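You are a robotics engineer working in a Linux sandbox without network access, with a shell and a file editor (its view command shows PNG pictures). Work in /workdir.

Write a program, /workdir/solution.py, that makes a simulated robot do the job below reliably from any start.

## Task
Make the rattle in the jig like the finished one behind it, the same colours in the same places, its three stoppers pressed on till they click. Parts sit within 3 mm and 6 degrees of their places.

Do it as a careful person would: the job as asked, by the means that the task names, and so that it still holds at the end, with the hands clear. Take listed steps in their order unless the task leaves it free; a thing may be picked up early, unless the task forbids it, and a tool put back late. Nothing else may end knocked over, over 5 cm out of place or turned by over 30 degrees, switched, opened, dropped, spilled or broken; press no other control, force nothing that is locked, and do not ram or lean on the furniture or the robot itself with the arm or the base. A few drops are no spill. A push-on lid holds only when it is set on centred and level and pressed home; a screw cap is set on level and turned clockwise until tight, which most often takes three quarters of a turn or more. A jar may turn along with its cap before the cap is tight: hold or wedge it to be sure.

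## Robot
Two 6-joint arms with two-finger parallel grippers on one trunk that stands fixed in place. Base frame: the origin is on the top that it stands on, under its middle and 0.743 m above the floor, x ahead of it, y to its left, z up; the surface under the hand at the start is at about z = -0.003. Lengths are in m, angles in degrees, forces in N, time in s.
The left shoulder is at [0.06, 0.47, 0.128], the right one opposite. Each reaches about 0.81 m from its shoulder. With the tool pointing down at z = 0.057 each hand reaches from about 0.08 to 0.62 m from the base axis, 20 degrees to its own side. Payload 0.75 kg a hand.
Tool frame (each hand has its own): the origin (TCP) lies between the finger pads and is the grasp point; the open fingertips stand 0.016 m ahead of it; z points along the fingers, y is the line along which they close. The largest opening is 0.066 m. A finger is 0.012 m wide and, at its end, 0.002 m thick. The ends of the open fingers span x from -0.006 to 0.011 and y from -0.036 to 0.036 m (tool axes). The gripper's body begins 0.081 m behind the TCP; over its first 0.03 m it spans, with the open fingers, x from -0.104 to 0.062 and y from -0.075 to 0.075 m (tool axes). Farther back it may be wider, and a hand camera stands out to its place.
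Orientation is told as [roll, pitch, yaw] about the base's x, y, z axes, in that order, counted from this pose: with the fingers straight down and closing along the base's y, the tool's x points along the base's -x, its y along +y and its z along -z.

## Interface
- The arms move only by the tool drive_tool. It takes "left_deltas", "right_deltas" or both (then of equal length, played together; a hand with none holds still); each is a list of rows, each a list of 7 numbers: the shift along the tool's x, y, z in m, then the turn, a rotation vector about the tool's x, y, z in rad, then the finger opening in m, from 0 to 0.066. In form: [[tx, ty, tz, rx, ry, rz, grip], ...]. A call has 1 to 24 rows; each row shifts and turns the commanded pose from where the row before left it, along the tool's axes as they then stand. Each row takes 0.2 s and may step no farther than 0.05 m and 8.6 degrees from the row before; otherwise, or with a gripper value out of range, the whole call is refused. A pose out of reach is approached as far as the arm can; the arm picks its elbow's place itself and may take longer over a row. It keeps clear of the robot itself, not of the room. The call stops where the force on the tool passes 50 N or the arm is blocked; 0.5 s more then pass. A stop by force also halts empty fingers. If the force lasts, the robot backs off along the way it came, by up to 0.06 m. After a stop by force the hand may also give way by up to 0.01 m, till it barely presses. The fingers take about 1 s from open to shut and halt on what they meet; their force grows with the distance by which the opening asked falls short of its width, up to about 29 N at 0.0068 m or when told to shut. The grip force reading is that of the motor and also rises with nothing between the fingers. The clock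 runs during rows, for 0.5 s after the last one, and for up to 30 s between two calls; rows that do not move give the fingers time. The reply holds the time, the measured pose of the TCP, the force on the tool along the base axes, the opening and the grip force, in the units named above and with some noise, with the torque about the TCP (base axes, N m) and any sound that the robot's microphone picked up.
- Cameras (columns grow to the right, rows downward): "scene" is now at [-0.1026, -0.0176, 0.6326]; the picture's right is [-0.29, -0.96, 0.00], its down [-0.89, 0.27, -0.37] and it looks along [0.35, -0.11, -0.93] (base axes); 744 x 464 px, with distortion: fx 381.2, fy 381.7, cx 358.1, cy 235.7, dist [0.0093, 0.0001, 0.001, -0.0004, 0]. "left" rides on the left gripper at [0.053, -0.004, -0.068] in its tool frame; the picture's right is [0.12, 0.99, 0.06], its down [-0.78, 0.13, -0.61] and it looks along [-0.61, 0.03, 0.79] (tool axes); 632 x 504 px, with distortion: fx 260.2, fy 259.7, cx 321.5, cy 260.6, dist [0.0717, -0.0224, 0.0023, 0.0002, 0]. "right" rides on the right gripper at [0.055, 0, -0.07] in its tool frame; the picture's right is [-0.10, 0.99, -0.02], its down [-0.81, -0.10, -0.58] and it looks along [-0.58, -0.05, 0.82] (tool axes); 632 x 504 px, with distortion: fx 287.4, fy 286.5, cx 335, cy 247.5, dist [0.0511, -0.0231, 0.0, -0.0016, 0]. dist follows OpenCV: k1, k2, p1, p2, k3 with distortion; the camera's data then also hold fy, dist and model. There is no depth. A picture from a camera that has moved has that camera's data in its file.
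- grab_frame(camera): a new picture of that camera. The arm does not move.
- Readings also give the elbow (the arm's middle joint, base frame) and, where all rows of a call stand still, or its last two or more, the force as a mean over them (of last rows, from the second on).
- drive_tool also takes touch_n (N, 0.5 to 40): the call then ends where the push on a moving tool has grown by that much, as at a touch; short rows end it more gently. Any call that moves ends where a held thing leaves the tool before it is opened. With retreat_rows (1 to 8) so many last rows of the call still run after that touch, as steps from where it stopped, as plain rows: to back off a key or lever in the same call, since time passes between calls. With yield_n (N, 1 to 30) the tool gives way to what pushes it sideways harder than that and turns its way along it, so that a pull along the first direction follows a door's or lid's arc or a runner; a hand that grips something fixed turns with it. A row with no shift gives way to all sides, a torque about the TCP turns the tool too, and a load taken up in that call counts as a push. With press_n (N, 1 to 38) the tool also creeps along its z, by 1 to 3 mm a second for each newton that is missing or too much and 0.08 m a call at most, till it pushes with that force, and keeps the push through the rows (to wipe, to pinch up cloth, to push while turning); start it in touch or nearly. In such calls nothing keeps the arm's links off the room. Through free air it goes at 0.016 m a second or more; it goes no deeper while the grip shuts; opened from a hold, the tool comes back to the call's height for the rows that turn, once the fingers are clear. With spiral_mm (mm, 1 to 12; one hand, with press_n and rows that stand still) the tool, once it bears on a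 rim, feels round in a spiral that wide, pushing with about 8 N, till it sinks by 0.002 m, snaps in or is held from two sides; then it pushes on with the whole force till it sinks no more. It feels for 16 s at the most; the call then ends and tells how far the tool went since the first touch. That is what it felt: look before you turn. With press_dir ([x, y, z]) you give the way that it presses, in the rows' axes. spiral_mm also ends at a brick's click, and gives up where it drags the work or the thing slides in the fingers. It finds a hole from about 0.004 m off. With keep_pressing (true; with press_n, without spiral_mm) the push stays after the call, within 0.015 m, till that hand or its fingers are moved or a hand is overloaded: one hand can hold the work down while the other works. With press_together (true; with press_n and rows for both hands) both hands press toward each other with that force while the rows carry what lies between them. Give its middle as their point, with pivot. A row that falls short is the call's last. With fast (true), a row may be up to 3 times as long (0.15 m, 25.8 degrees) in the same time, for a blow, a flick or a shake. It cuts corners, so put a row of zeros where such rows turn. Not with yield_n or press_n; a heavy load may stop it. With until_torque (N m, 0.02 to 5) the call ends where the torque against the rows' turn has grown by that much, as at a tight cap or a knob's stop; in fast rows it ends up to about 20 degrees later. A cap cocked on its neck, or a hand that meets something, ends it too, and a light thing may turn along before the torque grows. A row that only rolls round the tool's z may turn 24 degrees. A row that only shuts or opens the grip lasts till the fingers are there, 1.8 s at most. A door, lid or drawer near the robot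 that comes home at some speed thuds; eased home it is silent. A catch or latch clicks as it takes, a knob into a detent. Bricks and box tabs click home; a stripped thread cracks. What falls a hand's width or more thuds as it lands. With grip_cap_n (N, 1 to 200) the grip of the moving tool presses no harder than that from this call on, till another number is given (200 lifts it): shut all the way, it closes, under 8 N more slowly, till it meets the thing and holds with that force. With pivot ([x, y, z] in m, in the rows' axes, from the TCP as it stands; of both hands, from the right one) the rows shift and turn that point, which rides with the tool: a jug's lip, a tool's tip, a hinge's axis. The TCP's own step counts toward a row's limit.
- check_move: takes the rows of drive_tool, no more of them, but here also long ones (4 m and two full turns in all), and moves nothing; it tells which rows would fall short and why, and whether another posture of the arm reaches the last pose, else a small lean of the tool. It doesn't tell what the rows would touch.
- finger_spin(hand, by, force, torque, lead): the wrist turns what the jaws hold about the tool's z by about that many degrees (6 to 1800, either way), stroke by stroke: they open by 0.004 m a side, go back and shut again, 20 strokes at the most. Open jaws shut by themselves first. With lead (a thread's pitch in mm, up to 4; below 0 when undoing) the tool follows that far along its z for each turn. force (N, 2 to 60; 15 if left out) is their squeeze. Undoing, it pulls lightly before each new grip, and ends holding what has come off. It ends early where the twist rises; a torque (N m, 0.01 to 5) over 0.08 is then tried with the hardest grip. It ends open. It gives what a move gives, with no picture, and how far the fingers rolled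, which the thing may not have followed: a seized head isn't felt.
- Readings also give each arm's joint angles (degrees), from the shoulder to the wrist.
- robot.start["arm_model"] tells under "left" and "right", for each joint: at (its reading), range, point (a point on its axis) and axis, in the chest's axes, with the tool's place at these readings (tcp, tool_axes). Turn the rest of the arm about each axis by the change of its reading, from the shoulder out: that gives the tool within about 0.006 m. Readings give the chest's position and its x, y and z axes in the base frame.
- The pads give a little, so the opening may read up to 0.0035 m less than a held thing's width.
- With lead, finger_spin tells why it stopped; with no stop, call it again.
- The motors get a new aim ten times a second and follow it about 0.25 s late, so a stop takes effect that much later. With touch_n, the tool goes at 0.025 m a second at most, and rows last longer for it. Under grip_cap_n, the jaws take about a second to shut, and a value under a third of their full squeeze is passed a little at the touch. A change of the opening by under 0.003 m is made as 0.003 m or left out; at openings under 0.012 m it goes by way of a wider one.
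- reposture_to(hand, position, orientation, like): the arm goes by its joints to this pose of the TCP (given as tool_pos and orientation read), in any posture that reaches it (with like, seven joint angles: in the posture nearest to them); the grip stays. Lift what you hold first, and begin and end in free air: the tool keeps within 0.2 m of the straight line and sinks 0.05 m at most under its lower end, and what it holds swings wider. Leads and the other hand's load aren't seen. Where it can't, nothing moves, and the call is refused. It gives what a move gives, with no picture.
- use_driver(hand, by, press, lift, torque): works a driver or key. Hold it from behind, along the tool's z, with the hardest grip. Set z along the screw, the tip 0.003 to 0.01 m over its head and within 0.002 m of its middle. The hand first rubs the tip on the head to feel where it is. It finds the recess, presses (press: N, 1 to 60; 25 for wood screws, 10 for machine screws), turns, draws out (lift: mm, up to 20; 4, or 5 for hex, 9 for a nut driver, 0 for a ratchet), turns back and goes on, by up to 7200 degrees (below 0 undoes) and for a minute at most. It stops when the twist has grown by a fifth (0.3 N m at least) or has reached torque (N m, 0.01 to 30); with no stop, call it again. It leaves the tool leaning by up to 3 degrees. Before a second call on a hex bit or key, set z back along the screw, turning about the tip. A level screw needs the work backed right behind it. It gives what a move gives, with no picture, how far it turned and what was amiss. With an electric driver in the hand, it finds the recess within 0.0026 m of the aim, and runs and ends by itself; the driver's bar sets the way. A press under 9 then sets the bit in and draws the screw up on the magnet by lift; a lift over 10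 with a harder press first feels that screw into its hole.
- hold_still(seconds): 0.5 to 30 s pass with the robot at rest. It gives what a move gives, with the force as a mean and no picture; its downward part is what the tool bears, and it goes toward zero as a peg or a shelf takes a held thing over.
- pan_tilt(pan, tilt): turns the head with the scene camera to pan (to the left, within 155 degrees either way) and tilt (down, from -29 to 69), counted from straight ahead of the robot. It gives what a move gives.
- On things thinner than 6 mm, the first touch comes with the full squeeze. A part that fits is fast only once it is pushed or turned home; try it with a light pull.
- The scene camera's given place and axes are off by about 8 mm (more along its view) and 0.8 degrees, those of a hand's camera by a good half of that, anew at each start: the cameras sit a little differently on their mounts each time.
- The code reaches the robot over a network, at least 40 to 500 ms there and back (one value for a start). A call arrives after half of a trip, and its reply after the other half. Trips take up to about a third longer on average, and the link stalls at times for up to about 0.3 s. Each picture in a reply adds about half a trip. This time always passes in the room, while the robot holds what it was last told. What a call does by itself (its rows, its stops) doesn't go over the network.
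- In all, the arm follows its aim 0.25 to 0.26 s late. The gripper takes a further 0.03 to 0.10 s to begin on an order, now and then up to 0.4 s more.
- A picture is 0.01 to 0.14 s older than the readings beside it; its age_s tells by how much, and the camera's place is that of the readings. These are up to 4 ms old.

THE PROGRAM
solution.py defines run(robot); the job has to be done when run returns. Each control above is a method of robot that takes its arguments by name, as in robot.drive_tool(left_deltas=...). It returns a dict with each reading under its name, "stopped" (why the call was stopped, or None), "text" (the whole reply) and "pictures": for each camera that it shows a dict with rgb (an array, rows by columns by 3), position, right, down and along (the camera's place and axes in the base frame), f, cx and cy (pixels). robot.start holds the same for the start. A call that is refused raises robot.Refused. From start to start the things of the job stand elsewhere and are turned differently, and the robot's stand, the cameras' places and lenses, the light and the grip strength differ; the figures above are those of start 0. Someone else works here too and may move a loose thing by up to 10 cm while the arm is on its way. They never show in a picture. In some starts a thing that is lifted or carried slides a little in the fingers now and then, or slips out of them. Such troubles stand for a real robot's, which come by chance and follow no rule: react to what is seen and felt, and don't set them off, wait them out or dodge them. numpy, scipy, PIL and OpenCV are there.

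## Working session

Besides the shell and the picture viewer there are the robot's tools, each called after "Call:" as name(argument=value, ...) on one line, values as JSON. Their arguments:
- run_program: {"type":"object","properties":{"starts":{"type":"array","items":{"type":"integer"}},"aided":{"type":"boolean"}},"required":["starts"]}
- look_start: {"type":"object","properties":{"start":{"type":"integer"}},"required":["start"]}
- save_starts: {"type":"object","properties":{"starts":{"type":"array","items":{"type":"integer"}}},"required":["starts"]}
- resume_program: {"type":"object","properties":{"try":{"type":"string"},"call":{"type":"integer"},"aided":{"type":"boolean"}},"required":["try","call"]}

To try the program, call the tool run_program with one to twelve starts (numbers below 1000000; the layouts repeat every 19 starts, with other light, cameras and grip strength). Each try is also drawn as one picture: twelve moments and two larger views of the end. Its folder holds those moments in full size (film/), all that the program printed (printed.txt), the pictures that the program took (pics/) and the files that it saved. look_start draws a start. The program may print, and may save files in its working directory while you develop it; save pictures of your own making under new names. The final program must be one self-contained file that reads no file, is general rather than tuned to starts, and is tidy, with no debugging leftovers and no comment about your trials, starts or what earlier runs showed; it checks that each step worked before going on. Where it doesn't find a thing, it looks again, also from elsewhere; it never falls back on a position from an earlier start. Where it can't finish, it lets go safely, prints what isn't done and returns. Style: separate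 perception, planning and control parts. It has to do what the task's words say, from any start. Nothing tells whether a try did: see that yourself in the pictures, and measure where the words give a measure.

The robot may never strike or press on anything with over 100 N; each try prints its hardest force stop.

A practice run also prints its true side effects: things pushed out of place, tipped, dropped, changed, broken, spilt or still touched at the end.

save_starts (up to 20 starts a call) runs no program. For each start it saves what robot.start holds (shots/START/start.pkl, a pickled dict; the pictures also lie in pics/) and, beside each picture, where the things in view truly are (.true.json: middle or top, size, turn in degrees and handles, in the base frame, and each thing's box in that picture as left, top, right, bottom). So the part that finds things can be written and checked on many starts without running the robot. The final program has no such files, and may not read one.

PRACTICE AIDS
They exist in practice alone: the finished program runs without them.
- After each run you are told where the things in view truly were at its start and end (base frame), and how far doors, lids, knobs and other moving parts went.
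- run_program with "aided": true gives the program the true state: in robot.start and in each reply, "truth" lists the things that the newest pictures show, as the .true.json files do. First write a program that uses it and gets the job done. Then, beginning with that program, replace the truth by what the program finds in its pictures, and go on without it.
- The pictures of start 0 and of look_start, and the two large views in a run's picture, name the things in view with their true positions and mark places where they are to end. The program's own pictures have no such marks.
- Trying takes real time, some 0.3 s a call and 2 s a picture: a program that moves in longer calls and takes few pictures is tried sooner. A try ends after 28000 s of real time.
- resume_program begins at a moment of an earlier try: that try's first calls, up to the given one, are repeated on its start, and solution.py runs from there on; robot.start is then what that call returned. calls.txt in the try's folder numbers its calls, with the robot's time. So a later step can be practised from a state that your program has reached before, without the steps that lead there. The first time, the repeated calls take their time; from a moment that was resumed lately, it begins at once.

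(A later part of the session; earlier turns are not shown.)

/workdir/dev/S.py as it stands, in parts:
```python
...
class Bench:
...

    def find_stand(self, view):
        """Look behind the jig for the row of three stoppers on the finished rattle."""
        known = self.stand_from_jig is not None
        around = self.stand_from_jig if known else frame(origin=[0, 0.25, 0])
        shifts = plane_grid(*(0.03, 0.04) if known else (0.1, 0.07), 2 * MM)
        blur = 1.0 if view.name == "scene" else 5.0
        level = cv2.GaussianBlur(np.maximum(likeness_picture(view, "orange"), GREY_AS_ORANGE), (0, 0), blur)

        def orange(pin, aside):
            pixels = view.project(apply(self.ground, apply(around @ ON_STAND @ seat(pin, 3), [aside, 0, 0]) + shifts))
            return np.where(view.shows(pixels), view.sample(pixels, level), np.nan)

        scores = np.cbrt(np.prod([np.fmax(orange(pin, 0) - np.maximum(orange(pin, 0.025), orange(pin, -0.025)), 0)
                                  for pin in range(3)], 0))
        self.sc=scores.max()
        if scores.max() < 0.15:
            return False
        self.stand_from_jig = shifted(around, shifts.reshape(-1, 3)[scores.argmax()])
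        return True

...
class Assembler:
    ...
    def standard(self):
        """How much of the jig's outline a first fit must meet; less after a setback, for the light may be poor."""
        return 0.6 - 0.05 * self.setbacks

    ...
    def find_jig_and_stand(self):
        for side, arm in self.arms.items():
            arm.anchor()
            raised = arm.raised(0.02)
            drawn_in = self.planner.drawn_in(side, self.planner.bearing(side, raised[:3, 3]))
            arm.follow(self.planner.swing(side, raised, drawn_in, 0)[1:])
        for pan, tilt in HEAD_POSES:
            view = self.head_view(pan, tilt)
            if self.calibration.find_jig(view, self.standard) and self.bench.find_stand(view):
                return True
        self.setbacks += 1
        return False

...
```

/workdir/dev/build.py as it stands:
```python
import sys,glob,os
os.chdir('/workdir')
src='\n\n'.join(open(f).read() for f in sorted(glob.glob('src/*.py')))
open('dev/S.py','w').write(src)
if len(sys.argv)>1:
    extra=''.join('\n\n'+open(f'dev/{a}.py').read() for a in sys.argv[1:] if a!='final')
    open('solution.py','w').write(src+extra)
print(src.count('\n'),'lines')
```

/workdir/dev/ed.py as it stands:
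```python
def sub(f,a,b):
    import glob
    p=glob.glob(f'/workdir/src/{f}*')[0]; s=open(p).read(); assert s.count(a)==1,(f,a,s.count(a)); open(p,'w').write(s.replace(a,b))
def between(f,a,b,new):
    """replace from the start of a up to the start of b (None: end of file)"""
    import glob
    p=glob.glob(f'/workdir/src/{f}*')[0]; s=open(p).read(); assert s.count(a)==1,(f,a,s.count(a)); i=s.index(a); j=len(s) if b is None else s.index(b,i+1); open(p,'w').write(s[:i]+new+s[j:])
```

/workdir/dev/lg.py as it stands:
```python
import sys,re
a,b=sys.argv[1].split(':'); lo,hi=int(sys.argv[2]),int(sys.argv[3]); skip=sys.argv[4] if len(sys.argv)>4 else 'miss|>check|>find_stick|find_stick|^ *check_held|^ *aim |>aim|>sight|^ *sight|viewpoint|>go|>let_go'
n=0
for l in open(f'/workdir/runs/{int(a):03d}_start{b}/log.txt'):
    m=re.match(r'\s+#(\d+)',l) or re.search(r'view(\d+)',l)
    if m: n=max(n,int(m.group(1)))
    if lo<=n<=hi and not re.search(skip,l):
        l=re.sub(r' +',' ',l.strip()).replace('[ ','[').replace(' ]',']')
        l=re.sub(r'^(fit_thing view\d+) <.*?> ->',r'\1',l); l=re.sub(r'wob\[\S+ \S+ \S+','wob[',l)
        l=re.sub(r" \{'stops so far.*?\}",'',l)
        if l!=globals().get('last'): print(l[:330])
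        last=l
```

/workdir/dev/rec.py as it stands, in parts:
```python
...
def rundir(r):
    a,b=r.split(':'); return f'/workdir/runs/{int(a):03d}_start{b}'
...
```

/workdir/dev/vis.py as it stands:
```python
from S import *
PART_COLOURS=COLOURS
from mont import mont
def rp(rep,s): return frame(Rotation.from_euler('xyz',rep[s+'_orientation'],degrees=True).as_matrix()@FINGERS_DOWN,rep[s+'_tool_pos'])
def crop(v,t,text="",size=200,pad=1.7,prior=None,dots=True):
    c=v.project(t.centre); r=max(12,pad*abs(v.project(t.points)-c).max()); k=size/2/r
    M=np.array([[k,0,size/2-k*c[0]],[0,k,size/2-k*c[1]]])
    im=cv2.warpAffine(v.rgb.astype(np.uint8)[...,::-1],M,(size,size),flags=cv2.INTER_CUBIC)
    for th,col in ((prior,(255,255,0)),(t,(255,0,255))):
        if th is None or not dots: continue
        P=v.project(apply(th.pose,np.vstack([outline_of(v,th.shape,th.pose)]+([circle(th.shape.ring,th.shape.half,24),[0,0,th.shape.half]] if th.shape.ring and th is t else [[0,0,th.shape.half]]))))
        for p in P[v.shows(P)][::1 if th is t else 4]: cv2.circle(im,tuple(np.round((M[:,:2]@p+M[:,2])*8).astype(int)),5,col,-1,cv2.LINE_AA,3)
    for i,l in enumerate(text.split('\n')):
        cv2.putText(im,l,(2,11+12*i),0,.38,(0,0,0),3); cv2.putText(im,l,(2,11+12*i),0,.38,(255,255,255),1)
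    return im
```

```bash
cd /workdir/dev; python3 - <<'E'
from ed import *
sub('36', 'def find_stand(self, view):', 'def find_stand(self, view, needed=0.15):')
sub('36', 'if scores.max() < 0.15:', 'if scores.max() < needed:')
sub('60', 'and self.bench.find_stand(view):\n                return True', 'and self.bench.find_stand(view, self.standard - 0.25):\n                return True')
sub('60', '''"""How much of the jig's outline a first fit must meet; less after a setback, for the light may be poor."""''', '''"""How well a first fit must match the picture; less well after a setback, for the light may be poor."""''')
E
cd ..; python3 dev/build.py; python3 dev/build.py dbg; awk 'length>120' dev/S.py; cat dev/dbg.py
```

```text
1921 lines
1921 lines
# ---------------------------------------------------------------- debug hooks (never in the final file)
import pickle, time, traceback, copy, sys
np.set_printoptions(linewidth=220, suppress=True, precision=1)
_ERR = []; _LOG = []; _REC = []; _N = [0]; _TRUTH = {}
def log(*a): _LOG.append(' '.join(str(x) for x in a))
def _short(a):
    if isinstance(a, Thing): return f'<{a.colour} {a.centre*1e3} ax{a.axis*57.3} q{a.score:.2f}>'
    if isinstance(a, Grasp): return f'<grasp {_short(a.pose)} w{a.opening*1e3:.0f} c{a.cost:.1f}>'
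    if isinstance(a, View): return f'view{a.n}'
    if isinstance(a, np.ndarray) and a.shape == (4, 4): return f'{a[:3,3]*1e3}y{facing(a)*57.3:.0f}t{a[:2,2]*57.3}'
    if isinstance(a, np.ndarray): return str(a*1e3) if a.size < 7 else 'arr'
    if isinstance(a, float): return f'{a:.4g}'
    if isinstance(a, (list, tuple)): return '[' + ' '.join(_short(x) for x in a[:8]) + ']'
    return str(a)[:60] if isinstance(a, (str, int, bool, type(None), np.bool_)) else ''
class _Spy:
    def __init__(s, r): s.r = r; s.start = r.start; s.Refused = r.Refused
    def __getattr__(s, name):
        def call(**kw):
            _N[0] += 1
            rep = getattr(s.r, name)(**kw)
            known = ('left_', 'right_', 'chest', 'head', 'clock', 'stopped', 'text', 'pictures', 'truth', 'taken', 'left joints', 'right joints')
            extra = {k: v for k, v in rep.items() if not k.startswith(known)}
            if name == 'drive_tool':
                for side in SIDES:
                    if side + '_deltas' in kw:
                        log(f'    #{_N[0]} t{rep["clock"]:.0f} {side[0]} n{len(kw[side+"_deltas"])}', np.array(rep[side+'_tool_pos'])*1e3, rep[side+'_orientation'], 'F', rep[side+'_ft_force'],
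                            f'w{kw[side+"_deltas"][-1][6]*1e3:.1f}>{rep[side+"_opening"]*1e3:.1f}/{rep[side+"_finger_force"]}', {k: v for k, v in kw.items() if 'deltas' not in k} or '', rep['stopped'] or '', extra or '')
                if 'press_n' in kw: log('      TEXT', [l for l in rep['text'].split('\n') if not l.startswith(known)])
            elif extra: log('    extra', extra)
            for t in rep.get('truth') or []: _TRUTH.setdefault(_N[0], []).append(t)
            return rep
        return call
_vi = View.__init__
def _vinit(s, *a): _vi(s, *a); s.n = _N[0]
View.__init__ = _vinit
def _lite(v):
    if isinstance(v, list): return [_lite(x) for x in v]
    if not isinstance(v, View): return (v.colour, v.pose.copy(), v.score, v.spread) if isinstance(v, Thing) else v
    d = {k: x for k, x in v.__dict__.items() if k not in ('rgb', 'cache', 'hidden')}; d['hidden'] = cv2.imencode('.png', v.hidden)[1]; return d
_DEPTH = []; _SNAP = []
def _plain(x):
    if isinstance(x, Thing): return ('THING', x.colour, x.pose.copy(), x.score, x.spread.copy())
    if isinstance(x, (list, tuple)): return type(x)(map(_plain, x))
    return copy.deepcopy(x)
def _unplain(x):
    if isinstance(x, tuple) and len(x) == 5 and isinstance(x[0], str) and x[0] == 'THING': return Thing(*x[1:])
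    if isinstance(x, (list, tuple)): return type(x)(map(_unplain, x))
    return x
def _objs(j): return [j, j.calibration, j.bench, j.arms['left'], j.arms['right']]
def _snap(j, name, args):
    skip = ('robot', 'calibration', 'bench', 'planner', 'arms', 'arm', 'kinematics')
    _SNAP.append(dict(n=_N[0], name=name, args=_plain(args), side=j.arm.side, state=[{k: _plain(v) for k, v in o.__dict__.items() if k not in skip} for o in _objs(j)]))
def _restore(j, snap):
    for o, d in zip(_objs(j), snap['state']): o.__dict__.update({k: _unplain(v) for k, v in d.items()})
    j.arm = j.arms[snap['side']]; _N[0] = snap['n']
    args = list(_unplain(snap['args']))
    return [min(j.bench.parts, key=lambda p: length(p.centre - a.centre)) if isinstance(a, Thing) else a for a in args]
def _trace(owner, name, quiet_in=(), rec=False, enter=False):
    f = owner[name] if isinstance(owner, dict) else getattr(owner, name, None)
    if f is None: return
    def g(*a, **k):
        quiet = any(q in _DEPTH for q in quiet_in)
        if enter and name in ('mount', 'pick', 'thread', 'set_down', 'press_home', 'recover', 'find', 'pass_on', 'finish', 'turn_over'): _snap(a[0], name, a[1:])
        if enter: log(' ' * len(_DEPTH) + f'>{name}', *map(_short, a))
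        pre = copy.deepcopy({q: x for q, x in a[0].__dict__.items() if q != 'kinematics'}) if rec and isinstance(a[0], Calibration) else None
        args = [_lite(x) for x in a[pre is not None:]] if rec else None
        _DEPTH.append(name); t = time.process_time()
        try: r = f(*a, **k)
        except Exception as e:
            if not getattr(e, 'told', 0): log('!!', name, repr(e)); e.told = 1; _ERR.append(f'{_N[0]}{name}')
            raise
        finally: _DEPTH.pop()
        if rec and not quiet: _REC.append(dict(name=name, ctx=list(_DEPTH), args=args, pre=pre, out=_lite(r), q=_LASTFIT[0]))
        if name == 'check_held': log('      held', _short(a[0].held))
        if name == 'aim': log('      aim-pose', (r - a[0].arm.pose)[:3, 3] * 1e3)
        if not quiet and not (name == 'locate_part' and r is None) and (not enter or r is not None): log(' ' * len(_DEPTH) + f'{name}', *([] if enter else map(_short, a[:3 if name != 'fit_thing' else 2])), '->', _short(r), _LASTFIT[0] if rec else '', f'{time.process_time()-t:.1f}s')
        return r
    if isinstance(owner, dict): owner[name] = g
    else: setattr(owner, name, g)
_LASTFIT = [None]; _fo = fit_outline
def fit_outline(*a):
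    f = _fo(*a); _LASTFIT[0] = f'{f.matched}/{f.tried}' + (f' wob{f.values[35:44]*np.r_[[57.3]*3,[1e3]*5,57.3]} tab{f.values[32]*1e3:.1f} s{f.values[34]:.3f}' if len(f.values) > 40 else f' sw{f.values[6]:.2f}'); return f
_trace(globals(), 'fit_thing', ('locate_part',), True); _trace(globals(), 'locate_part', (), True)
for _n in ('learn_from_jig', 'learn_from_fingers'): _trace(Calibration, _n, (), True)
for _n in ('find_stand', 'read_pattern', 'find_boards'): _trace(Bench, _n)

for _n, _f in list(vars(Assembler).items()):
    if callable(_f) and _n not in ('__init__', 'work_with', 'assemble', 'park', 'insist', 'hand_view', 'follow_leads', 'straddle'): _trace(Assembler, _n, enter=True)
_af = Arm.follow
def _follow(s, path, *a, **k):
    r = _af(s, path, *a, **k); log('      miss', (s.pose - path[-1])[:3, 3] * 1e3, 'dq*10', (s.joints + s.calibration.offsets(s.side) - s.kinematics.inverse(path[-1])) * 573, 'lag', s.lag / s.PLAY); return r
Arm.follow = _follow
_st = Assembler.straddle
def _straddle(s, part, grasp):
    r = _st(s, part, grasp); log('      straddled', r.colour, (apply(invert(s.arm.pose), r.centre) - TIP) * 1e3, 'ax', r.axis @ s.arm.pose[:3, :3] * 57.3); return r
Assembler.straddle = _straddle
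_ai = Assembler.__init__; _JOB = []
def _ainit(s, r): _ai(s, r); _JOB.append(s)
Assembler.__init__ = _ainit
_run = run
def run(robot):
    try: _run(_Spy(robot))
    except BaseException: log(traceback.format_exc()); print(traceback.format_exc()[-90:])
    finally:
        open('log.txt', 'w').write('\n'.join(_LOG))
        print('calls', _N[0], 'cpu', round(time.process_time()), 'filled', _JOB[0].calibration.filled, *_ERR[:12])
        pickle.dump(dict(rec=_REC, snap=_SNAP, truth=_TRUTH, start={k: v for k, v in robot.start.items() if k != 'pictures'}), open('rec.pkl', 'wb'))
```

Call:
run_program(starts=[87,92,93,94,95,96,97,98])

```text
start 87: the program ran to its end; ended at 965 s after 676 calls; force stops 0; side effects: none; picture: runs/047_start87/film.png
truly, at the start (base frame, m): red bottle top middle [0.295, 0.179, 0.024], turned 97.0 degrees; white bead middle [0.298, -0.288, 0.02], turned 87.0 degrees; yellow bottle top middle [0.287, 0.304, 0.024], turned 110.0 degrees; green bottle top middle [0.352, 0.31, 0.024], turned -84.0 degrees; black bead middle [0.365, -0.046, 0.007], turned 116.0 degrees; red bottle top middle [0.364, 0.185, 0.024], turned -77.0 degrees; yellow bottle top middle [0.29, 0.241, 0.024], turned -79.0 degrees; blue bead middle [0.325, -0.065, 0.007], turned -39.0 degrees; green bottle top middle [0.356, 0.248, 0.024], turned -108.0 degrees; stopper middle [0.33, -0.307, 0.02], turned 40.0 degrees; stopper middle [0.38, -0.305, 0.02], turned -153.0 degrees; stopper middle [0.315, -0.487, 0.007], turned 109.0 degrees; bottle top board middle [0.324, 0.244, 0.012], turned -85.0 degrees; rattle stick middle [0.249, -0.072, 0.037], turned -85.0 degrees; finished rattle middle [0.479, -0.053, 0.108], turned -85.0 degrees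; bead board middle [0.346, -0.346, 0.008], turned -46.0 degrees
truly, at the end (base frame, m): red bottle top middle [0.249, -0.052, 0.025], turned -104.0 degrees; yellow bottle top middle [0.248, -0.052, 0.043], turned -27.0 degrees; green bottle top middle [0.26, -0.183, 0.043], turned 126.0 degrees; red bottle top middle [0.255, -0.117, 0.043], turned 93.0 degrees; yellow bottle top middle [0.26, -0.183, 0.025], turned 146.0 degrees; blue bead middle [0.259, -0.182, 0.036], turned -94.0 degrees; green bottle top middle [0.255, -0.118, 0.025], turned 112.0 degrees; stopper middle [0.248, -0.051, 0.063], turned 10.0 degrees; stopper middle [0.254, -0.117, 0.063], turned -175.0 degrees; stopper middle [0.259, -0.183, 0.063], turned 117.0 degrees; bead board middle [0.346, -0.346, 0.008], turned -46.0 degrees; bottle top board middle [0.323, 0.244, 0.012], turned -85.0 degrees; rattle stick middle [0.25, -0.071, 0.037], turned -85.0 degrees
calls 676 cpu 96 filled [4, 4, 4] 63close_on

start 92: the program ran to its end; ended at 1105 s after 639 calls; force stops 0; side effects: none; picture: runs/047_start92/film.png
truly, at the start (base frame, m): red bottle top middle [0.431, 0.155, 0.019], turned 79.0 degrees; white bead middle [0.408, -0.072, 0.001], turned 84.0 degrees; yellow bottle top middle [0.353, 0.282, 0.019], turned -89.0 degrees; green bottle top middle [0.36, 0.214, 0.019], turned 78.0 degrees; black bead middle [0.228, -0.158, 0.002], turned -177.0 degrees; red bottle top middle [0.424, 0.285, 0.019], turned 76.0 degrees; yellow bottle top middle [0.364, 0.148, 0.019], turned -75.0 degrees; blue bead middle [0.197, -0.427, 0.014], turned -151.0 degrees; green bottle top middle [0.429, 0.221, 0.019], turned -90.0 degrees; stopper middle [0.239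, -0.242, 0.014], turned -70.0 degrees; stopper middle [0.246, -0.279, 0.014], turned -138.0 degrees; stopper middle [0.274, -0.356, 0.014], turned 99.0 degrees; rattle stick middle [0.285, -0.022, 0.032], turned -88.0 degrees; finished rattle middle [0.515, -0.014, 0.102], turned -88.0 degrees; bottle top board middle [0.393, 0.218, 0.007], turned -86.0 degrees; bead board middle [0.226, -0.325, 0.003], turned -79.0 degrees
truly, at the end (base frame, m): red bottle top middle [0.287, -0.07, 0.039], turned 96.0 degrees; yellow bottle top middle [0.285, -0.001, 0.039], turned 128.0 degrees; green bottle top middle [0.29, -0.138, 0.039], turned -60.0 degrees; black bead middle [0.287, -0.069, 0.032], turned 107.0 degrees; red bottle top middle [0.285, -0.002, 0.02], turned -71.0 degrees; yellow bottle top middle [0.29, -0.138, 0.02], turned 175.0 degrees; blue bead middle [0.289, -0.138, 0.032], turned -163.0 degrees; green bottle top middle [0.287, -0.07, 0.02], turned 73.0 degrees; stopper middle [0.287, -0.069, 0.06], turned -161.0 degrees; stopper middle [0.289, -0.138, 0.06], turned 172.0 degrees; stopper middle [0.285, -0.001, 0.06], turned 68.0 degrees; bead board middle [0.226, -0.325, 0.003], turned -79.0 degrees; bottle top board middle [0.392, 0.219, 0.007], turned -86.0 degrees
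calls 639 cpu 65 filled [4, 4, 4]

start 93: the program ran to its end; ended at 2462 s after 1292 calls; force stops 0; side effects: none; picture: runs/047_start93/film.png
truly, at the start (base frame, m): red bottle top middle [0.279, 0.281, 0.021], turned 133.0 degrees; white bead middle [0.47, -0.37, 0.016], turned 32.0 degrees; yellow bottle top middle [0.309, 0.223, 0.021], turned 111.0 degrees; green bottle top middle [0.244, 0.191, 0.021], turned -50.0 degrees; black bead middle [0.206, -0.144, 0.003], turned -58.0 degrees; red bottle top middle [0.339, 0.162, 0.021], turned 101.0 degrees; yellow bottle top middle [0.215, 0.252, 0.021], turned -94.0 degrees; blue bead middle [0.328, -0.26, 0.014], turned 80.0 degrees; green bottle top middle [0.276, 0.132, 0.021], turned -65.0 degrees; stopper middle [0.441, -0.321, 0.016], turned 161.0 degrees; stopper middle [0.404, -0.444, 0.016], turned -118.0 degrees; stopper middle [0.502, -0.431, 0.016], turned -55.0 degrees; bottle top board middle [0.277, 0.207, 0.008], turned -64.0 degrees; finished rattle middle [0.519, -0.072, 0.103], turned -85.0 degrees; rattle stick middle [0.29, -0.091, 0.034], turned -85.0 degrees; bead board middle [0.424, -0.385, 0.004], turned -66.0 degrees
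truly, at the end (base frame, m): red bottle top middle [0.287, -0.07, 0.022], turned 4.0 degrees; white bead middle [0.288, -0.07, 0.034], turned 44.0 degrees; yellow bottle top middle [0.298, -0.208, 0.022], turned -20.0 degrees; green bottle top middle [0.292, -0.138, 0.022], turned -176.0 degrees; black bead middle [0.294, -0.14, 0.034], turned -103.0 degrees; red bottle top middle [0.294, -0.139, 0.041], turned -31.0 degrees; yellow bottle top middle [0.288, -0.07, 0.041], turned 148.0 degrees; blue bead middle [0.299, -0.209, 0.034], turned -40.0 degrees; green bottle top middle [0.47, -0.224, -0.002], turned 148.0 degrees; stopper middle [0.441, -0.321, 0.016], turned 161.0 degrees; stopper middle [0.404, -0.444, 0.016], turned -118.0 degrees; stopper middle [0.502, -0.431, 0.016], turned -55.0 degrees; bead board middle [0.424, -0.385, 0.004], turned -66.0 degrees; bottle top board middle [0.276, 0.207, 0.008], turned -63.0 degrees; rattle stick middle [0.289, -0.091, 0.034], turned -85.0 degrees
Not done: the green bottle top did not get onto pin 3. The three pins hold [3, 3, 2] of their 4 parts each.
calls 1292 cpu 187 filled [3, 3, 2] 76go 169pick 202pick 233pick 303pick 328pick 354pick 377pick 392close_on 744pick 791go 832pick

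start 94: the program ran to its end; ended at 861 s after 595 calls; force stops 0; side effects: none; picture: runs/047_start94/film.png
truly, at the start (base frame, m): red bottle top middle [0.344, 0.164, 0.022], turned 65.0 degrees; white bead middle [0.285, -0.215, 0.006], turned -172.0 degrees; yellow bottle top middle [0.394, 0.27, 0.022], turned -124.0 degrees; green bottle top middle [0.401, 0.137, 0.022], turned 67.0 degrees; black bead middle [0.329, -0.342, 0.006], turned -165.0 degrees; red bottle top middle [0.367, 0.216, 0.022], turned 57.0 degrees; yellow bottle top middle [0.426, 0.191, 0.022], turned -115.0 degrees; blue bead middle [0.316, -0.14, 0.006], turned 85.0 degrees; green bottle top middle [0.45, 0.245, 0.022], turned 64.0 degrees; stopper middle [0.178, -0.214, 0.017], turned -54.0 degrees; stopper middle [0.213, -0.285, 0.017], turned 136.0 degrees; stopper middle [0.219, -0.35, 0.017], turned -8.0 degrees; finished rattle middle [0.485, -0.07, 0.107], turned -95.0 degrees; bottle top board middle [0.397, 0.203, 0.011], turned -114.0 degrees; rattle stick middle [0.255, -0.051, 0.033], turned -95.0 degrees; bead board middle [0.197, -0.299, 0.007], turned -93.0 degrees
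truly, at the end (base frame, m): red bottle top middle [0.257, -0.033, 0.022], turned -88.0 degrees; white bead middle [0.257, -0.032, 0.033], turned 79.0 degrees; yellow bottle top middle [0.256, -0.033, 0.039], turned 96.0 degrees; green bottle top middle [0.247, -0.155, 0.039], turned 26.0 degrees; black bead middle [0.252, -0.094, 0.033], turned -179.0 degrees; red bottle top middle [0.251, -0.094, 0.039], turned -82.0 degrees; yellow bottle top middle [0.246, -0.154, 0.022], turned 67.0 degrees; blue bead middle [0.246, -0.155, 0.033], turned 29.0 degrees; green bottle top middle [0.251, -0.093, 0.022], turned -157.0 degrees; stopper middle [0.252, -0.094, 0.058], turned -121.0 degrees; stopper middle [0.246, -0.155, 0.058], turned 43.0 degrees; stopper middle [0.257, -0.032, 0.058], turned -121.0 degrees; bead board middle [0.197, -0.299, 0.007], turned -93.0 degrees; bottle top board middle [0.394, 0.206, 0.011], turned -115.0 degrees
calls 595 cpu 56 filled [4, 4, 4] 116close_on

start 95: the program ran to its end; ended at 773 s after 525 calls; force stops 0; side effects: none; picture: runs/047_start95/film.png
truly, at the start (base frame, m): red bottle top middle [0.127, 0.276, 0.021], turned 94.0 degrees; white bead middle [0.169, -0.35, 0.005], turned 107.0 degrees; yellow bottle top middle [0.142, 0.214, 0.021], turned -76.0 degrees; green bottle top middle [0.063, 0.257, 0.021], turned -68.0 degrees; black bead middle [0.358, -0.095, 0.005], turned -108.0 degrees; red bottle top middle [0.08, 0.199, 0.021], turned 112.0 degrees; yellow bottle top middle [0.095, 0.137, 0.021], turned 109.0 degrees; green bottle top middle [0.158, 0.154, 0.021], turned 89.0 degrees; stopper middle [0.295, -0.258, 0.017], turned -97.0 degrees; stopper middle [0.259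, -0.337, 0.017], turned -16.0 degrees; stopper middle [0.269, -0.42, 0.017], turned 8.0 degrees; rattle stick middle [0.232, -0.073, 0.034], turned -86.0 degrees; finished rattle middle [0.462, -0.057, 0.105], turned -86.0 degrees; bottle top board middle [0.112, 0.205, 0.01], turned -75.0 degrees; bead board middle [0.267, -0.344, 0.006], turned -79.0 degrees
truly, at the end (base frame, m): red bottle top middle [0.232, -0.053, 0.022], turned -10.0 degrees; yellow bottle top middle [0.233, -0.053, 0.04], turned -178.0 degrees; green bottle top middle [0.242, -0.183, 0.04], turned -158.0 degrees; black bead middle [0.237, -0.118, 0.033], turned 92.0 degrees; red bottle top middle [0.237, -0.119, 0.04], turned 34.0 degrees; yellow bottle top middle [0.242, -0.184, 0.022], turned -4.0 degrees; blue bead middle [0.241, -0.183, 0.033], turned -43.0 degrees; green bottle top middle [0.237, -0.119, 0.022], turned -16.0 degrees; stopper middle [0.231, -0.053, 0.06], turned -134.0 degrees; stopper middle [0.236, -0.118, 0.06], turned -47.0 degrees; stopper middle [0.241, -0.184, 0.06], turned 17.0 degrees; bead board middle [0.267, -0.344, 0.006], turned -79.0 degrees; bottle top board middle [0.11, 0.21, 0.01], turned -75.0 degrees; rattle stick middle [0.233, -0.073, 0.034], turned -86.0 degrees
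calls 525 cpu 55 filled [4, 4, 4]

start 96: the program ran to its end; ended at 954 s after 637 calls; force stops 0; side effects: none; picture: runs/047_start96/film.png
truly, at the start (base frame, m): red bottle top middle [0.156, 0.203, 0.019], turned 99.0 degrees; white bead middle [0.219, -0.283, 0.003], turned -26.0 degrees; yellow bottle top middle [0.224, 0.255, 0.019], turned -94.0 degrees; green bottle top middle [0.212, 0.134, 0.019], turned 96.0 degrees; black bead middle [0.29, -0.157, 0.003], turned -172.0 degrees; red bottle top middle [0.149, 0.141, 0.019], turned -99.0 degrees; yellow bottle top middle [0.16, 0.262, 0.019], turned 83.0 degrees; blue bead middle [0.385, -0.374, 0.003], turned 17.0 degrees; green bottle top middle [0.219, 0.197, 0.019], turned 89.0 degrees; stopper middle [0.328, -0.301, 0.014], turned 105.0 degrees; stopper middle [0.373, -0.452, 0.003], turned 50.0 degrees; stopper middle [0.214, -0.551, 0.003], turned -74.0 degrees; finished rattle middle [0.439, -0.118, 0.104], turned -94.0 degrees; rattle stick middle [0.209, -0.104, 0.031], turned -94.0 degrees; bottle top board middle [0.187, 0.199, 0.007], turned -96.0 degrees; bead board middle [0.311, -0.358, 0.004], turned -84.0 degrees
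truly, at the end (base frame, m): red bottle top middle [0.208, -0.147, 0.037], turned -12.0 degrees; yellow bottle top middle [0.204, -0.21, 0.019], turned 141.0 degrees; green bottle top middle [0.207, -0.147, 0.019], turned -17.0 degrees; black bead middle [0.207, -0.148, 0.03], turned 104.0 degrees; red bottle top middle [0.212, -0.084, 0.019], turned 152.0 degrees; yellow bottle top middle [0.212, -0.084, 0.037], turned -40.0 degrees; blue bead middle [0.204, -0.21, 0.03], turned 68.0 degrees; green bottle top middle [0.204, -0.211, 0.037], turned -112.0 degrees; stopper middle [0.211, -0.085, 0.056], turned 4.0 degrees; stopper middle [0.207, -0.147, 0.056], turned 122.0 degrees; stopper middle [0.203, -0.21, 0.056], turned -55.0 degrees; bead board middle [0.309, -0.356, 0.004], turned -84.0 degrees; bottle top board middle [0.188, 0.199, 0.007], turned -96.0 degrees; finished rattle middle [0.439, -0.118, 0.104], turned -94.0 degrees; rattle stick middle [0.21, -0.104, 0.031], turned -94.0 degrees
calls 637 cpu 73 filled [4, 4, 4] 284sight 443close_on

start 97: the program ran to its end; ended at 805 s after 565 calls; force stops 0; side effects: none; picture: runs/047_start97/film.png
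truly, at the start (base frame, m): red bottle top middle [0.362, 0.239, 0.021], turned -72.0 degrees; white bead middle [0.187, -0.338, 0.017], turned 72.0 degrees; yellow bottle top middle [0.302, 0.231, 0.021], turned -74.0 degrees; green bottle top middle [0.368, 0.178, 0.021], turned 108.0 degrees; black bead middle [0.304, -0.263, 0.005], turned -81.0 degrees; red bottle top middle [0.306, 0.173, 0.021], turned 109.0 degrees; yellow bottle top middle [0.373, 0.119, 0.021], turned -72.0 degrees; blue bead middle [0.435, -0.51, 0.005], turned -96.0 degrees; green bottle top middle [0.314, 0.113, 0.021], turned -90.0 degrees; stopper middle [0.243, -0.368, 0.017], turned -177.0 degrees; stopper middle [0.252, -0.429, 0.017], turned -34.0 degrees; stopper middle [0.261, -0.463, 0.017], turned -52.0 degrees; bottle top board middle [0.337, 0.175, 0.01], turned -84.0 degrees; rattle stick middle [0.325, -0.102, 0.033], turned -93.0 degrees; finished rattle middle [0.555, -0.113, 0.106], turned -93.0 degrees; bead board middle [0.243, -0.413, 0.006], turned -88.0 degrees
truly, at the end (base frame, m): red bottle top middle [0.323, -0.145, 0.039], turned 141.0 degrees; yellow bottle top middle [0.321, -0.206, 0.022], turned 141.0 degrees; green bottle top middle [0.325, -0.145, 0.022], turned -45.0 degrees; black bead middle [0.324, -0.144, 0.033], turned -5.0 degrees; red bottle top middle [0.328, -0.082, 0.022], turned -25.0 degrees; yellow bottle top middle [0.327, -0.083, 0.039], turned 142.0 degrees; blue bead middle [0.321, -0.206, 0.033], turned -92.0 degrees; green bottle top middle [0.321, -0.207, 0.039], turned 105.0 degrees; stopper middle [0.327, -0.082, 0.058], turned 152.0 degrees; stopper middle [0.324, -0.145, 0.058], turned -48.0 degrees; stopper middle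 [0.321, -0.207, 0.058], turned -44.0 degrees; bead board middle [0.243, -0.413, 0.006], turned -88.0 degrees; bottle top board middle [0.336, 0.176, 0.01], turned -84.0 degrees; rattle stick middle [0.326, -0.102, 0.033], turned -93.0 degrees
calls 565 cpu 66 filled [4, 4, 4] 375go 400pick

start 98: the program ran to its end; ended at 950 s after 585 calls; force stops 0; side effects: none; picture: runs/047_start98/film.png
truly, at the start (base frame, m): red bottle top middle [0.245, 0.157, 0.022], turned 65.0 degrees; white bead middle [0.251, -0.415, 0.005], turned -178.0 degrees; yellow bottle top middle [0.305, 0.221, 0.022], turned -107.0 degrees; green bottle top middle [0.243, 0.218, 0.022], turned 91.0 degrees; black bead middle [0.402, -0.295, 0.005], turned 116.0 degrees; red bottle top middle [0.242, 0.277, 0.022], turned 84.0 degrees; yellow bottle top middle [0.302, 0.282, 0.022], turned 117.0 degrees; blue bead middle [0.413, -0.473, 0.005], turned -2.0 degrees; green bottle top middle [0.309, 0.162, 0.022], turned -88.0 degrees; stopper middle [0.334, -0.244, 0.005], turned 46.0 degrees; stopper middle [0.345, -0.358, 0.017], turned -154.0 degrees; stopper middle [0.364, -0.455, 0.017], turned -165.0 degrees; finished rattle middle [0.503, -0.055, 0.106], turned -84.0 degrees; rattle stick middle [0.273, -0.077, 0.033], turned -84.0 degrees; bottle top board middle [0.275, 0.219, 0.01], turned -87.0 degrees; bead board middle [0.322, -0.376, 0.006], turned -83.0 degrees
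truly, at the end (base frame, m): red bottle top middle [0.272, -0.056, 0.022], turned -48.0 degrees; white bead middle [0.273, -0.057, 0.033], turned 179.0 degrees; yellow bottle top middle [0.285, -0.184, 0.022], turned 113.0 degrees; green bottle top middle [0.285, -0.183, 0.04], turned -31.0 degrees; black bead middle [0.279, -0.12, 0.033], turned -172.0 degrees; red bottle top middle [0.279, -0.121, 0.04], turned -37.0 degrees; yellow bottle top middle [0.273, -0.058, 0.04], turned -34.0 degrees; blue bead middle [0.285, -0.183, 0.033], turned 5.0 degrees; green bottle top middle [0.279, -0.12, 0.022], turned 150.0 degrees; stopper middle [0.272, -0.057, 0.059], turned -43.0 degrees; stopper middle [0.284, -0.183, 0.059], turned -102.0 degrees; stopper middle [0.278, -0.12, 0.059], turned -166.0 degrees; bead board middle [0.322, -0.376, 0.006], turned -83.0 degrees; bottle top board middle [0.271, 0.223, 0.01], turned -87.0 degrees; rattle stick middle [0.274, -0.077, 0.033], turned -85.0 degrees
calls 585 cpu 58 filled [4, 4, 4] 217sight
```

```bash
cd /workdir/dev; grep '!!' ../runs/047_start93/log.txt | cut -c1-90 | uniq -c; python3 lg.py 47:93 60 77 'miss|fit_thing' | cut -c1-170; python3 lg.py 47:93 160 170 'miss|fit_thing' | cut -c1-170
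```

```text
      1 !! go Mishap('stopped in row 13 (left hand): the held thing left the tool; the commanded p
      3 !! pick Mishap('stopped in row 4 (right hand): the held thing left the tool; the commanded
      4 !! pick Mishap('stopped in row 4 (left hand): the held thing left the tool; the commanded 
      1 !! close_on Mishap('the fingers have not closed squarely on the part')
      1 !! pick Mishap('stopped in row 4 (left hand): the held thing left the tool; the commanded 
      1 !! go Mishap('stopped in row 17 (right hand): the held thing left the tool; the commanded 
      1 !! pick Mishap('stopped in row 4 (right hand): the held thing left the tool; the commanded
      1 !! pick Mishap('stopped in row 3 (right hand): the held thing left the tool; the commanded
      1 !! go Mishap('stopped in row 5 (right hand): the held thing left the tool; the commanded p
      2 !! close_on Mishap('the fingers have not closed squarely on the part')
      2 !! pick Mishap('stopped in row 4 (right hand): the held thing left the tool; the commanded
      1 !! close_on Mishap('the fingers have not closed squarely on the part')
      1 !! pick Mishap('stopped in row 4 (right hand): the held thing left the tool; the commanded
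      1 !! close_on Mishap('the fingers have not closed squarely on the part')
      7 !! pick Mishap('stopped in row 4 (right hand): the held thing left the tool; the commanded
#60 t135 l n8 [298. 249.1 90.5] [1.7, 1.8, -5.7] F [-4.2, 4.3, 0.4] w66.0>66.1/0.0
go -> [304.5 241.4 89.2]y-5t[0. 0.] 0.0s
locate_part view59 red [290. 273.7 9.3] -> <red [288.5 276. 19.1] ax[0.6 -0.1 57.3] q0.99> 95/96 sw0.31 0.0s
locate_part view61 yellow [324. 215.7 9.3] -> <yellow [318.6 218.1 18.5] ax[0.3 0.1 57.3] q0.99> 96/96 sw0.38 0.0s
locate_part view61 green [254. 179.7 9.3] -> <green [252.8 185.9 19.4] ax[0.4 -0.5 57.3] q0.95> 90/96 sw0.34 0.0s
locate_part view61 green [288. 125.7 9.3] -> <green [284.8 126.2 19.2] ax[0.4 0. 57.3] q0.99> 95/96 sw0.22 0.0s
locate_part view59 sunlit orange [322. 206.7 9.3] -> <sunlit orange [325.7 201.6 1.3] ax[-0.4 -0.8 57.3] q0.78> 42/60 sw-0.45 0.0s
inspect -> [<red [287.7 276.3 19.] ax[0.9 0.2 57.3] q2.98>] 2.1s
find -> <red [287.7 276.3 19.] ax[0.9 0.2 57.3] q4.00> 4.0s
>pick <red [287.7 276.3 19.] ax[0.9 0.2 57.3] q4.00>
>approach <red [287.7 276.3 19.] ax[0.9 0.2 57.3] q4.00>
>go [[290.1 277.6 50.5]y27t[0. 0.]] 0.04694
#62 t142 l n10 [285.9 286.8 55.7] [2.3, 0.3, 26.5] F [0.6, 0.7, 6.1] w46.9>47.0/0.1
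go -> [290.1 277.6 50.5]y27t[0. 0.] 0.0s
approach -> <grasp [290.1 277.6 28.5]y27t[0. 0.] w47 c0.8> 1.0s
>sight <red [287.7 276.3 19.] ax[0.9 0.2 57.3] q4.00> 0.008
sight -> <red [288. 277. 19.8] ax[1. 0.4 57.3] q0.98> 0.0s
#64 t144 l n1 [283.3 287.2 45.8] [2.6, 0.7, 26.7] F [0.6, 1.2, 6.6] w46.9>47.0/0.0
#65 t146 l n4 [283.2 287. 30.8] [2.2, 0.8, 26.1] F [0.1, -1.0, 6.2] w46.9>47.0/0.1
>sight <red [288. 277. 19.8] ax[1. 0.4 57.3] q0.98> 0.004
sight -> <red [288. 276.7 20.] ax[0.9 0.4 57.3] q0.97> 0.0s
#67 t147 l n1 [283.2 287.3 29.9] [2.3, 0.9, 26.1] F [-1.4, 1.0, 5.9] w46.9>47.0/0.0
#68 t149 l n1 [284.6 286.1 31.9] [2.4, 0.7, 26.6] F [-8.2, 7.1, 0.1] w46.9>47.0/0.0
#69 t150 l n1 [284.4 286.4 32.1] [2.6, 0.7, 26.6] F [-4.7, 4.4, 0.1] w46.9>47.0/0.2
>sight <red [288. 276.7 20.] ax[0.9 0.4 57.3] q0.97> 0.004
sight -> <red [288. 276.9 19.8] ax[0.9 0.4 57.3] q0.96> 0.0s
straddled red [0.1 0.5 -5.8] ax [-1. 0.1 -57.3]
>close_on <red [287.7 276.3 19.] ax[0.9 0.2 57.3] q4.00> [6 12] 0.0027
#71 t153 l n3 [284.6 285.9 32.6] [2.7, 0.6, 26.7] F [-0.1, 2.5, 2.8] w25.9>32.2/3.9 {'grip_cap_n': 6}
#72 t154 l n3 [284.6 285.9 32.6] [2.7, 0.6, 26.7] F [-1.5, 0.0, 2.8] w25.9>32.2/4.6 {'grip_cap_n': 6}
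#73 t156 l n3 [284.6 285.9 32.6] [2.6, 0.6, 26.7] F [-1.2, 0.3, 4.1] w25.9>31.9/10.2 {'grip_cap_n': 12}
#74 t158 l n4 [283.2 286.5 60.6] [2.7, 0.7, 26.8] F [1.4, -1.1, -9.5] w25.9>32.2/0.4
>check_held
held <red [2.1 0.2 10.3] ax[-0.7 3.8 -57.2] q1.00>
check_held -> view75 0.0s
>set_down
>lay
>go
#76 t162 l n21 [311. 90. 70.6] [3.7, 2.4, -49.3] F [0.0, 1.7, -0.7] w25.9>26.1/0.1 stopped in row 13 (left hand): the held thing left the tool; the commanded pose is now 
!! go Mishap('stopped in row 13 (left hand): the held thing left the tool; the commanded pose is now the measured one')
>recover
#77 t164 l n3 [311.6 90.3 70.7] [3.9, 2.4, -49.3] F [0.3, 1.7, -0.6] w43.9>44.1/0.1 {'grip_cap_n': 200}
#160 t321 r n4 [193.9 14.6 10.1] [1.6, 0.5, 69.9] F [2.4, 6.9, 11.7] w38.9>38.9/0.0
>sight <red [195.9 11. -4.3] ax[0.5 0.5 57.3] q0.99> 0.004
sight -> <red [196. 11.2 -4.] ax[0.2 0.5 57.3] q0.95> 0.0s
straddled red [1.9 -0.5 -2.9] ax [-0.8 -0.2 -57.3]
#162 t323 r n1 [193.9 14.5 10.1] [1.6, 0.2, 69.9] F [3.3, 11.6, 15.3] w38.9>38.9/0.0
#163 t324 r n1 [193.9 14.5 10.1] [1.6, 0.2, 69.9] F [1.1, 3.6, 16.9] w38.9>38.9/0.1
#164 t325 r n1 [193.9 14.5 10.1] [1.6, 0.2, 69.9] F [3.3, 11.5, 21.6] w38.9>38.9/0.1
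>close_on <red [195.3 11.5 -4.5] ax[0. 0.5 57.3] q4.00> [24 3] 0.0027
#165 t327 r n3 [193.8 14.4 10.1] [1.6, 0.1, 69.8] F [-0.9, -4.9, 15.8] w25.9>32.8/19.7 {'grip_cap_n': 24}
#166 t329 r n3 [193.8 14.4 10.1] [1.6, 0.1, 69.8] F [-0.5, -5.8, 15.5] w25.9>32.8/19.2 {'grip_cap_n': 24}
#167 t330 r n3 [193.9 14.3 10.1] [1.5, 0.1, 69.8] F [0.3, -5.0, 16.6] w25.9>33.3/5.3 {'grip_cap_n': 3}
#168 t332 r n4 [193.8 14.3 10.1] [1.6, 0.1, 69.8] F [-0.5, -5.9, 11.1] w25.9>33.6/5.2
#169 t334 r n4 [192.5 13.4 25.] [1.7, 1.0, 70.0] F [1.6, 4.6, 1.1] w25.9>24.9/0.1 stopped in row 4 (right hand): the held thing left the tool; the commanded pose is now t
!! pick Mishap('stopped in row 4 (right hand): the held thing left the tool; the commanded pose is now the measured one')
>recover
#170 t336 r n3 [192.6 13.6 25.] [1.7, 1.0, 70.0] F [1.6, 4.9, 1.8] w43.9>43.8/0.0 {'grip_cap_n': 200}
```

```bash
cd /workdir/dev; cat > pn.py <<'E'
# list pinches: pn.py RUN:START
import sys,re
from rec import rundir
for r in sys.argv[1:]:
    L=open(rundir(r)+'/log.txt').read().split('\n'); g=st=''
    for i,l in enumerate(L):
        if 'approach ->' in l: g=re.search(r'\](y.*) w',l).group(1)
        if 'straddled' in l: st=l.split('straddled ')[1].split(' ax')[0]
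        if '>close_on' in l and re.search(r'\[(24|200) \d+\]',l):
            w=[];res=''
            for m in L[i+1:i+60]:
                q=re.search(r'#(\d+) t\d+ (\w) n\d+ \[.*?(\S+)\s*\] \[.*F \[.*, (\S+)\] w\S+>(\S+)',m)
                if q: w.append(q)
                if '!!' in m: res='FAIL '+m.split()[1]; break
                if ' go ->' in m: res='ok'; break
            print(w[0].group(1),w[0].group(2),st,g,'z',w[0].group(3),' '.join(f'{q.group(5)}({float(q.group(4)):.0f})' for q in w),res)
E
python3 pn.py 47:93; python3 pn.py 45:40 45:49 45:238 | awk 'NR%9==0'
```

```text
165 r red [ 1.9 -0.5 -2.9] y72t[0. 0.] z 10.1 32.8/19.7(16) 32.8/19.2(16) 33.3/5.3(17) 33.6/5.2(11) 24.9/0.1(1) FAIL pick
198 r red [ 0.4  0.1 -2.9] y-220t[0. 0.] z 10.2 31.6/18.8(24) 31.6/18.8(24) 31.9/5.2(25) 32.2/4.9(8) 27.3/0.0(2) FAIL pick
229 r red [-0.1 -0.2 -3.1] y5t[0. 0.] z 10.3 31.6/18.8(23) 31.6/18.8(22) 32.2/5.6(22) 32.2/2.7(4) 24.4/0.0(2) FAIL pick
259 r red [-0.5 -0.3 -3. ] y-145t[0. 0.] z 10.2 31.6/19.1(19) 31.6/19.2(18) 32.2/4.9(19) 32.2/5.1(9) 32.2/5.3(-8) 32.2/5.4(0) 32.2/5.5(4) ok
299 l green [ 0.8 -0.1 -2.8] y-115t[0. 0.] z 11.7 32.8/19.3(20) 32.8/19.5(20) 33.3/5.1(19) 33.3/1.2(5) 25.8/0.0(0) FAIL pick
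324 l green [ 0.6  0.3 -3. ] y-18t[0. 0.] z 11.7 31.6/19.3(24) 31.6/19.2(24) 31.9/4.7(22) 32.2/5.8(10) 24.6/0.0(1) FAIL pick
350 l green [-0.1 -0.5 -2.9] y-130t[0. 0.] z 11.9 31.6/20.9(21) 31.6/20.0(20) 32.2/5.2(24) 32.2/5.4(10) 25.8/0.0(-0) FAIL pick
373 l green [ 0.3 -0.7 -3. ] y65t[0. 0.] z 11.9 31.6/19.7(13) 31.6/19.2(14) 32.2/5.3(13) 32.5/2.8(10) 24.4/0.0(-1) FAIL pick
740 l green [ 1.7 -1.  -2.5] y-101t[0. 0.] z 11.9 31.3/22.1(16) 31.3/21.2(16) 31.9/5.0(14) 31.9/5.6(9) 27.0/0.0(1) FAIL pick
764 l green [ 0.2  2.  -2.8] y-3t[0. 0.] z 11.8 31.6/22.1(20) 31.6/21.9(21) 32.2/4.8(17) 32.2/5.3(5) 32.2/5.5(-8) 32.2/5.0(6) ok
828 r green [ 0.  -0.4 -2.4] y4t[0. 0.] z 10.7 31.6/21.4(24) 31.6/21.1(23) 32.2/5.8(23) 32.2/5.4(12) 25.5/0.0(-1) FAIL pick
854 r green [ 0.7 -0.9 -2.4] y-183t[0. 0.] z 10.7 31.6/19.4(27) 31.6/19.5(28) 32.2/5.0(27) 32.5/5.7(8) 27.5/0.2(2) FAIL pick
884 r green [-0.7  0.1 -1.9] y4t[0. 0.] z 10.8 31.6/22.3(23) 31.6/22.1(24) 32.2/5.0(25) 32.2/5.3(8) 32.2/5.6(-8) 25.2/0.0(1) FAIL go
933 r green [-1.2  1.3  0.8] y-176t[26.8  1.9] z 8.2 28.4/12.8(23) 28.4/12.9(24) FAIL close_on
957 r green [ 3.  -1.7 -1.6] y4t[36.7  2.7] z 11.3 29.0/7.0(25) 28.7/7.6(25) FAIL close_on
978 r green [-2.9  0.6  0.3] y-183t[26.9 -1.6] z 8.1 31.0/20.9(19) 31.0/21.4(19) 31.6/5.1(19) 31.9/3.2(9) 27.0/0.1(-1) FAIL pick
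1005 r green [-1.9  0.2  0.6] y-183t[26.9 -1.6] z 8.3 31.0/18.9(14) 31.0/18.8(15) 31.6/5.4(14) 31.6/5.3(14) 27.0/0.0(-1) FAIL pick
1034 r green [-3.2  1.5  0.2] y-176t[21.4  1.5] z 9.1 30.2/20.3(20) 30.2/19.8(20) FAIL close_on
1061 r green [-1.5  2.9  1.2] y-183t[26.9 -1.6] z 8.5 30.7/18.4(20) 30.7/17.8(19) 31.3/5.0(19) 31.6/3.8(13) 26.7/0.0(-0) FAIL pick
1091 r green [-0.3  1.4  1.6] y-176t[26.8  1.9] z 8.3 26.7/1.7(20) FAIL close_on
1112 r green [ 2.9 -0.7 -1.3] y12t[36.1  7.4] z 11.6 31.0/18.1(22) 31.0/17.3(22) 31.6/4.4(23) 31.6/5.5(11) 27.0/0.1(0) FAIL pick
1139 r green [ 2.5 -0.4 -1.1] y4t[36.7  2.7] z 11.2 31.0/19.3(21) 31.0/19.0(20) 31.6/5.6(18) 31.9/3.2(7) 25.2/0.1(1) FAIL pick
1166 r green [-3.3  0.4 -0.2] y-176t[26.8  1.9] z 8.2 31.0/19.2(19) 31.0/19.1(20) 31.6/4.4(20) 31.9/3.2(5) 25.2/0.1(-0) FAIL pick
1196 r green [-3.7  1.5 -0.1] y-176t[26.8  1.9] z 8. 31.0/18.2(22) 31.0/17.9(21) 31.6/5.1(21) 32.2/3.8(10) 24.9/0.0(-0) FAIL pick
1227 r green [-4.3  1.4 -0.6] y-176t[26.8  1.9] z 8.3 31.0/18.0(24) 31.0/18.1(24) 31.6/4.7(24) 31.9/3.3(7) 25.2/0.1(-2) FAIL pick
1255 r green [-3.1  0.6  0.1] y-176t[26.8  1.9] z 8.3 31.0/18.1(22) 31.0/18.2(21) 31.6/5.7(22) 32.2/4.2(8) 27.0/0.2(0) FAIL pick
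1282 r green [-3.5  1.1 -0.1] y-176t[26.8  1.9] z 8.4 31.0/18.6(20) 31.0/19.1(20) 31.6/5.7(19) 31.9/5.3(13) 26.7/0.1(-0) FAIL pick
288 r green [ 0.7  0.4 -2.5] y-70t[0. 0.] z 12.9 28.1/20.1(17) 28.1/20.3(15) 28.6/4.8(16) 28.6/4.7(12) 28.3/1.9(-9) 28.3/2.2(-7) 28.3/2.0(5) ok
534 r green [-1.2 -0.7 -2.5] y72t[0. 0.] z 13.1 27.9/20.4(16) 27.9/20.7(15) 28.6/4.9(19) 28.6/5.1(17) 28.6/5.6(-10) 28.6/5.6(-8) 28.6/5.8(7) ok
764 r green [ 0.6  0.2 -2.4] y72t[0. 0.] z 13.1 27.9/21.2(15) 27.9/21.2(16) 28.6/4.8(16) 28.6/5.2(12) 28.6/5.6(-9) 28.6/5.1(-8) 28.6/5.4(6) ok
221 r green [ 0.3 -0.  -2.8] y-40t[0. 0.] z 15.2 29.7/21.3(16) 29.7/21.7(16) 30.1/4.8(19) 30.1/4.6(19) 30.4/4.7(-9) 30.4/5.0(-9) 30.4/4.6(-8) 30.4/4.6(6) 30.4/4.7(7) ok
447 r green [-0.3  1.5 -3. ] y20t[0. 0.] z 15. 30.6/21.7(27) 30.6/22.0(27) 31.3/4.9(26) 31.3/5.1(16) 30.4/2.6(-10) 30.4/3.2(-9) 30.4/2.7(-4) 30.4/2.6(7) 30.4/2.3(7) ok
698 r green [-0.3  0.4 -2.9] y20t[0. 0.] z 14.8 31.3/23.0(24) 31.1/22.2(24) 31.7/4.3(21) 31.7/5.0(14) 24.4/0.1(2) FAIL pick
148 l green [-0.3  0.5 -2.3] y-255t[0. 0.] z 17.1 27.8/19.6(18) 27.8/20.0(17) 28.6/5.3(19) 28.8/4.0(2) 28.8/4.1(-7) 28.8/4.3(5) 28.8/3.6(5) ok
413 l green [-0.4 -0.2 -2.3] y-37t[0. 0.] z 16.8 28.2/18.8(15) 28.2/19.0(16) 28.6/4.9(18) 28.6/5.3(13) 28.6/4.4(-8) 28.6/4.8(5) 28.6/4.4(4) ok
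690 l green [-0.7  0.3 -2.4] y-37t[0. 0.] z 17. 28.2/19.7(15) 28.2/19.8(15) 28.5/4.7(15) 28.6/5.8(14) 28.6/5.7(-7) 28.6/5.3(4) 28.6/5.7(5) ok
964 l green [-0.6 -0.9 -2.5] y30t[0. 0.] z 16.8 28.0/20.8(19) 28.0/20.5(20) 28.5/4.6(24) 28.5/5.3(14) 28.6/5.3(-8) 28.6/4.3(6) 28.6/5.2(4) ok
```

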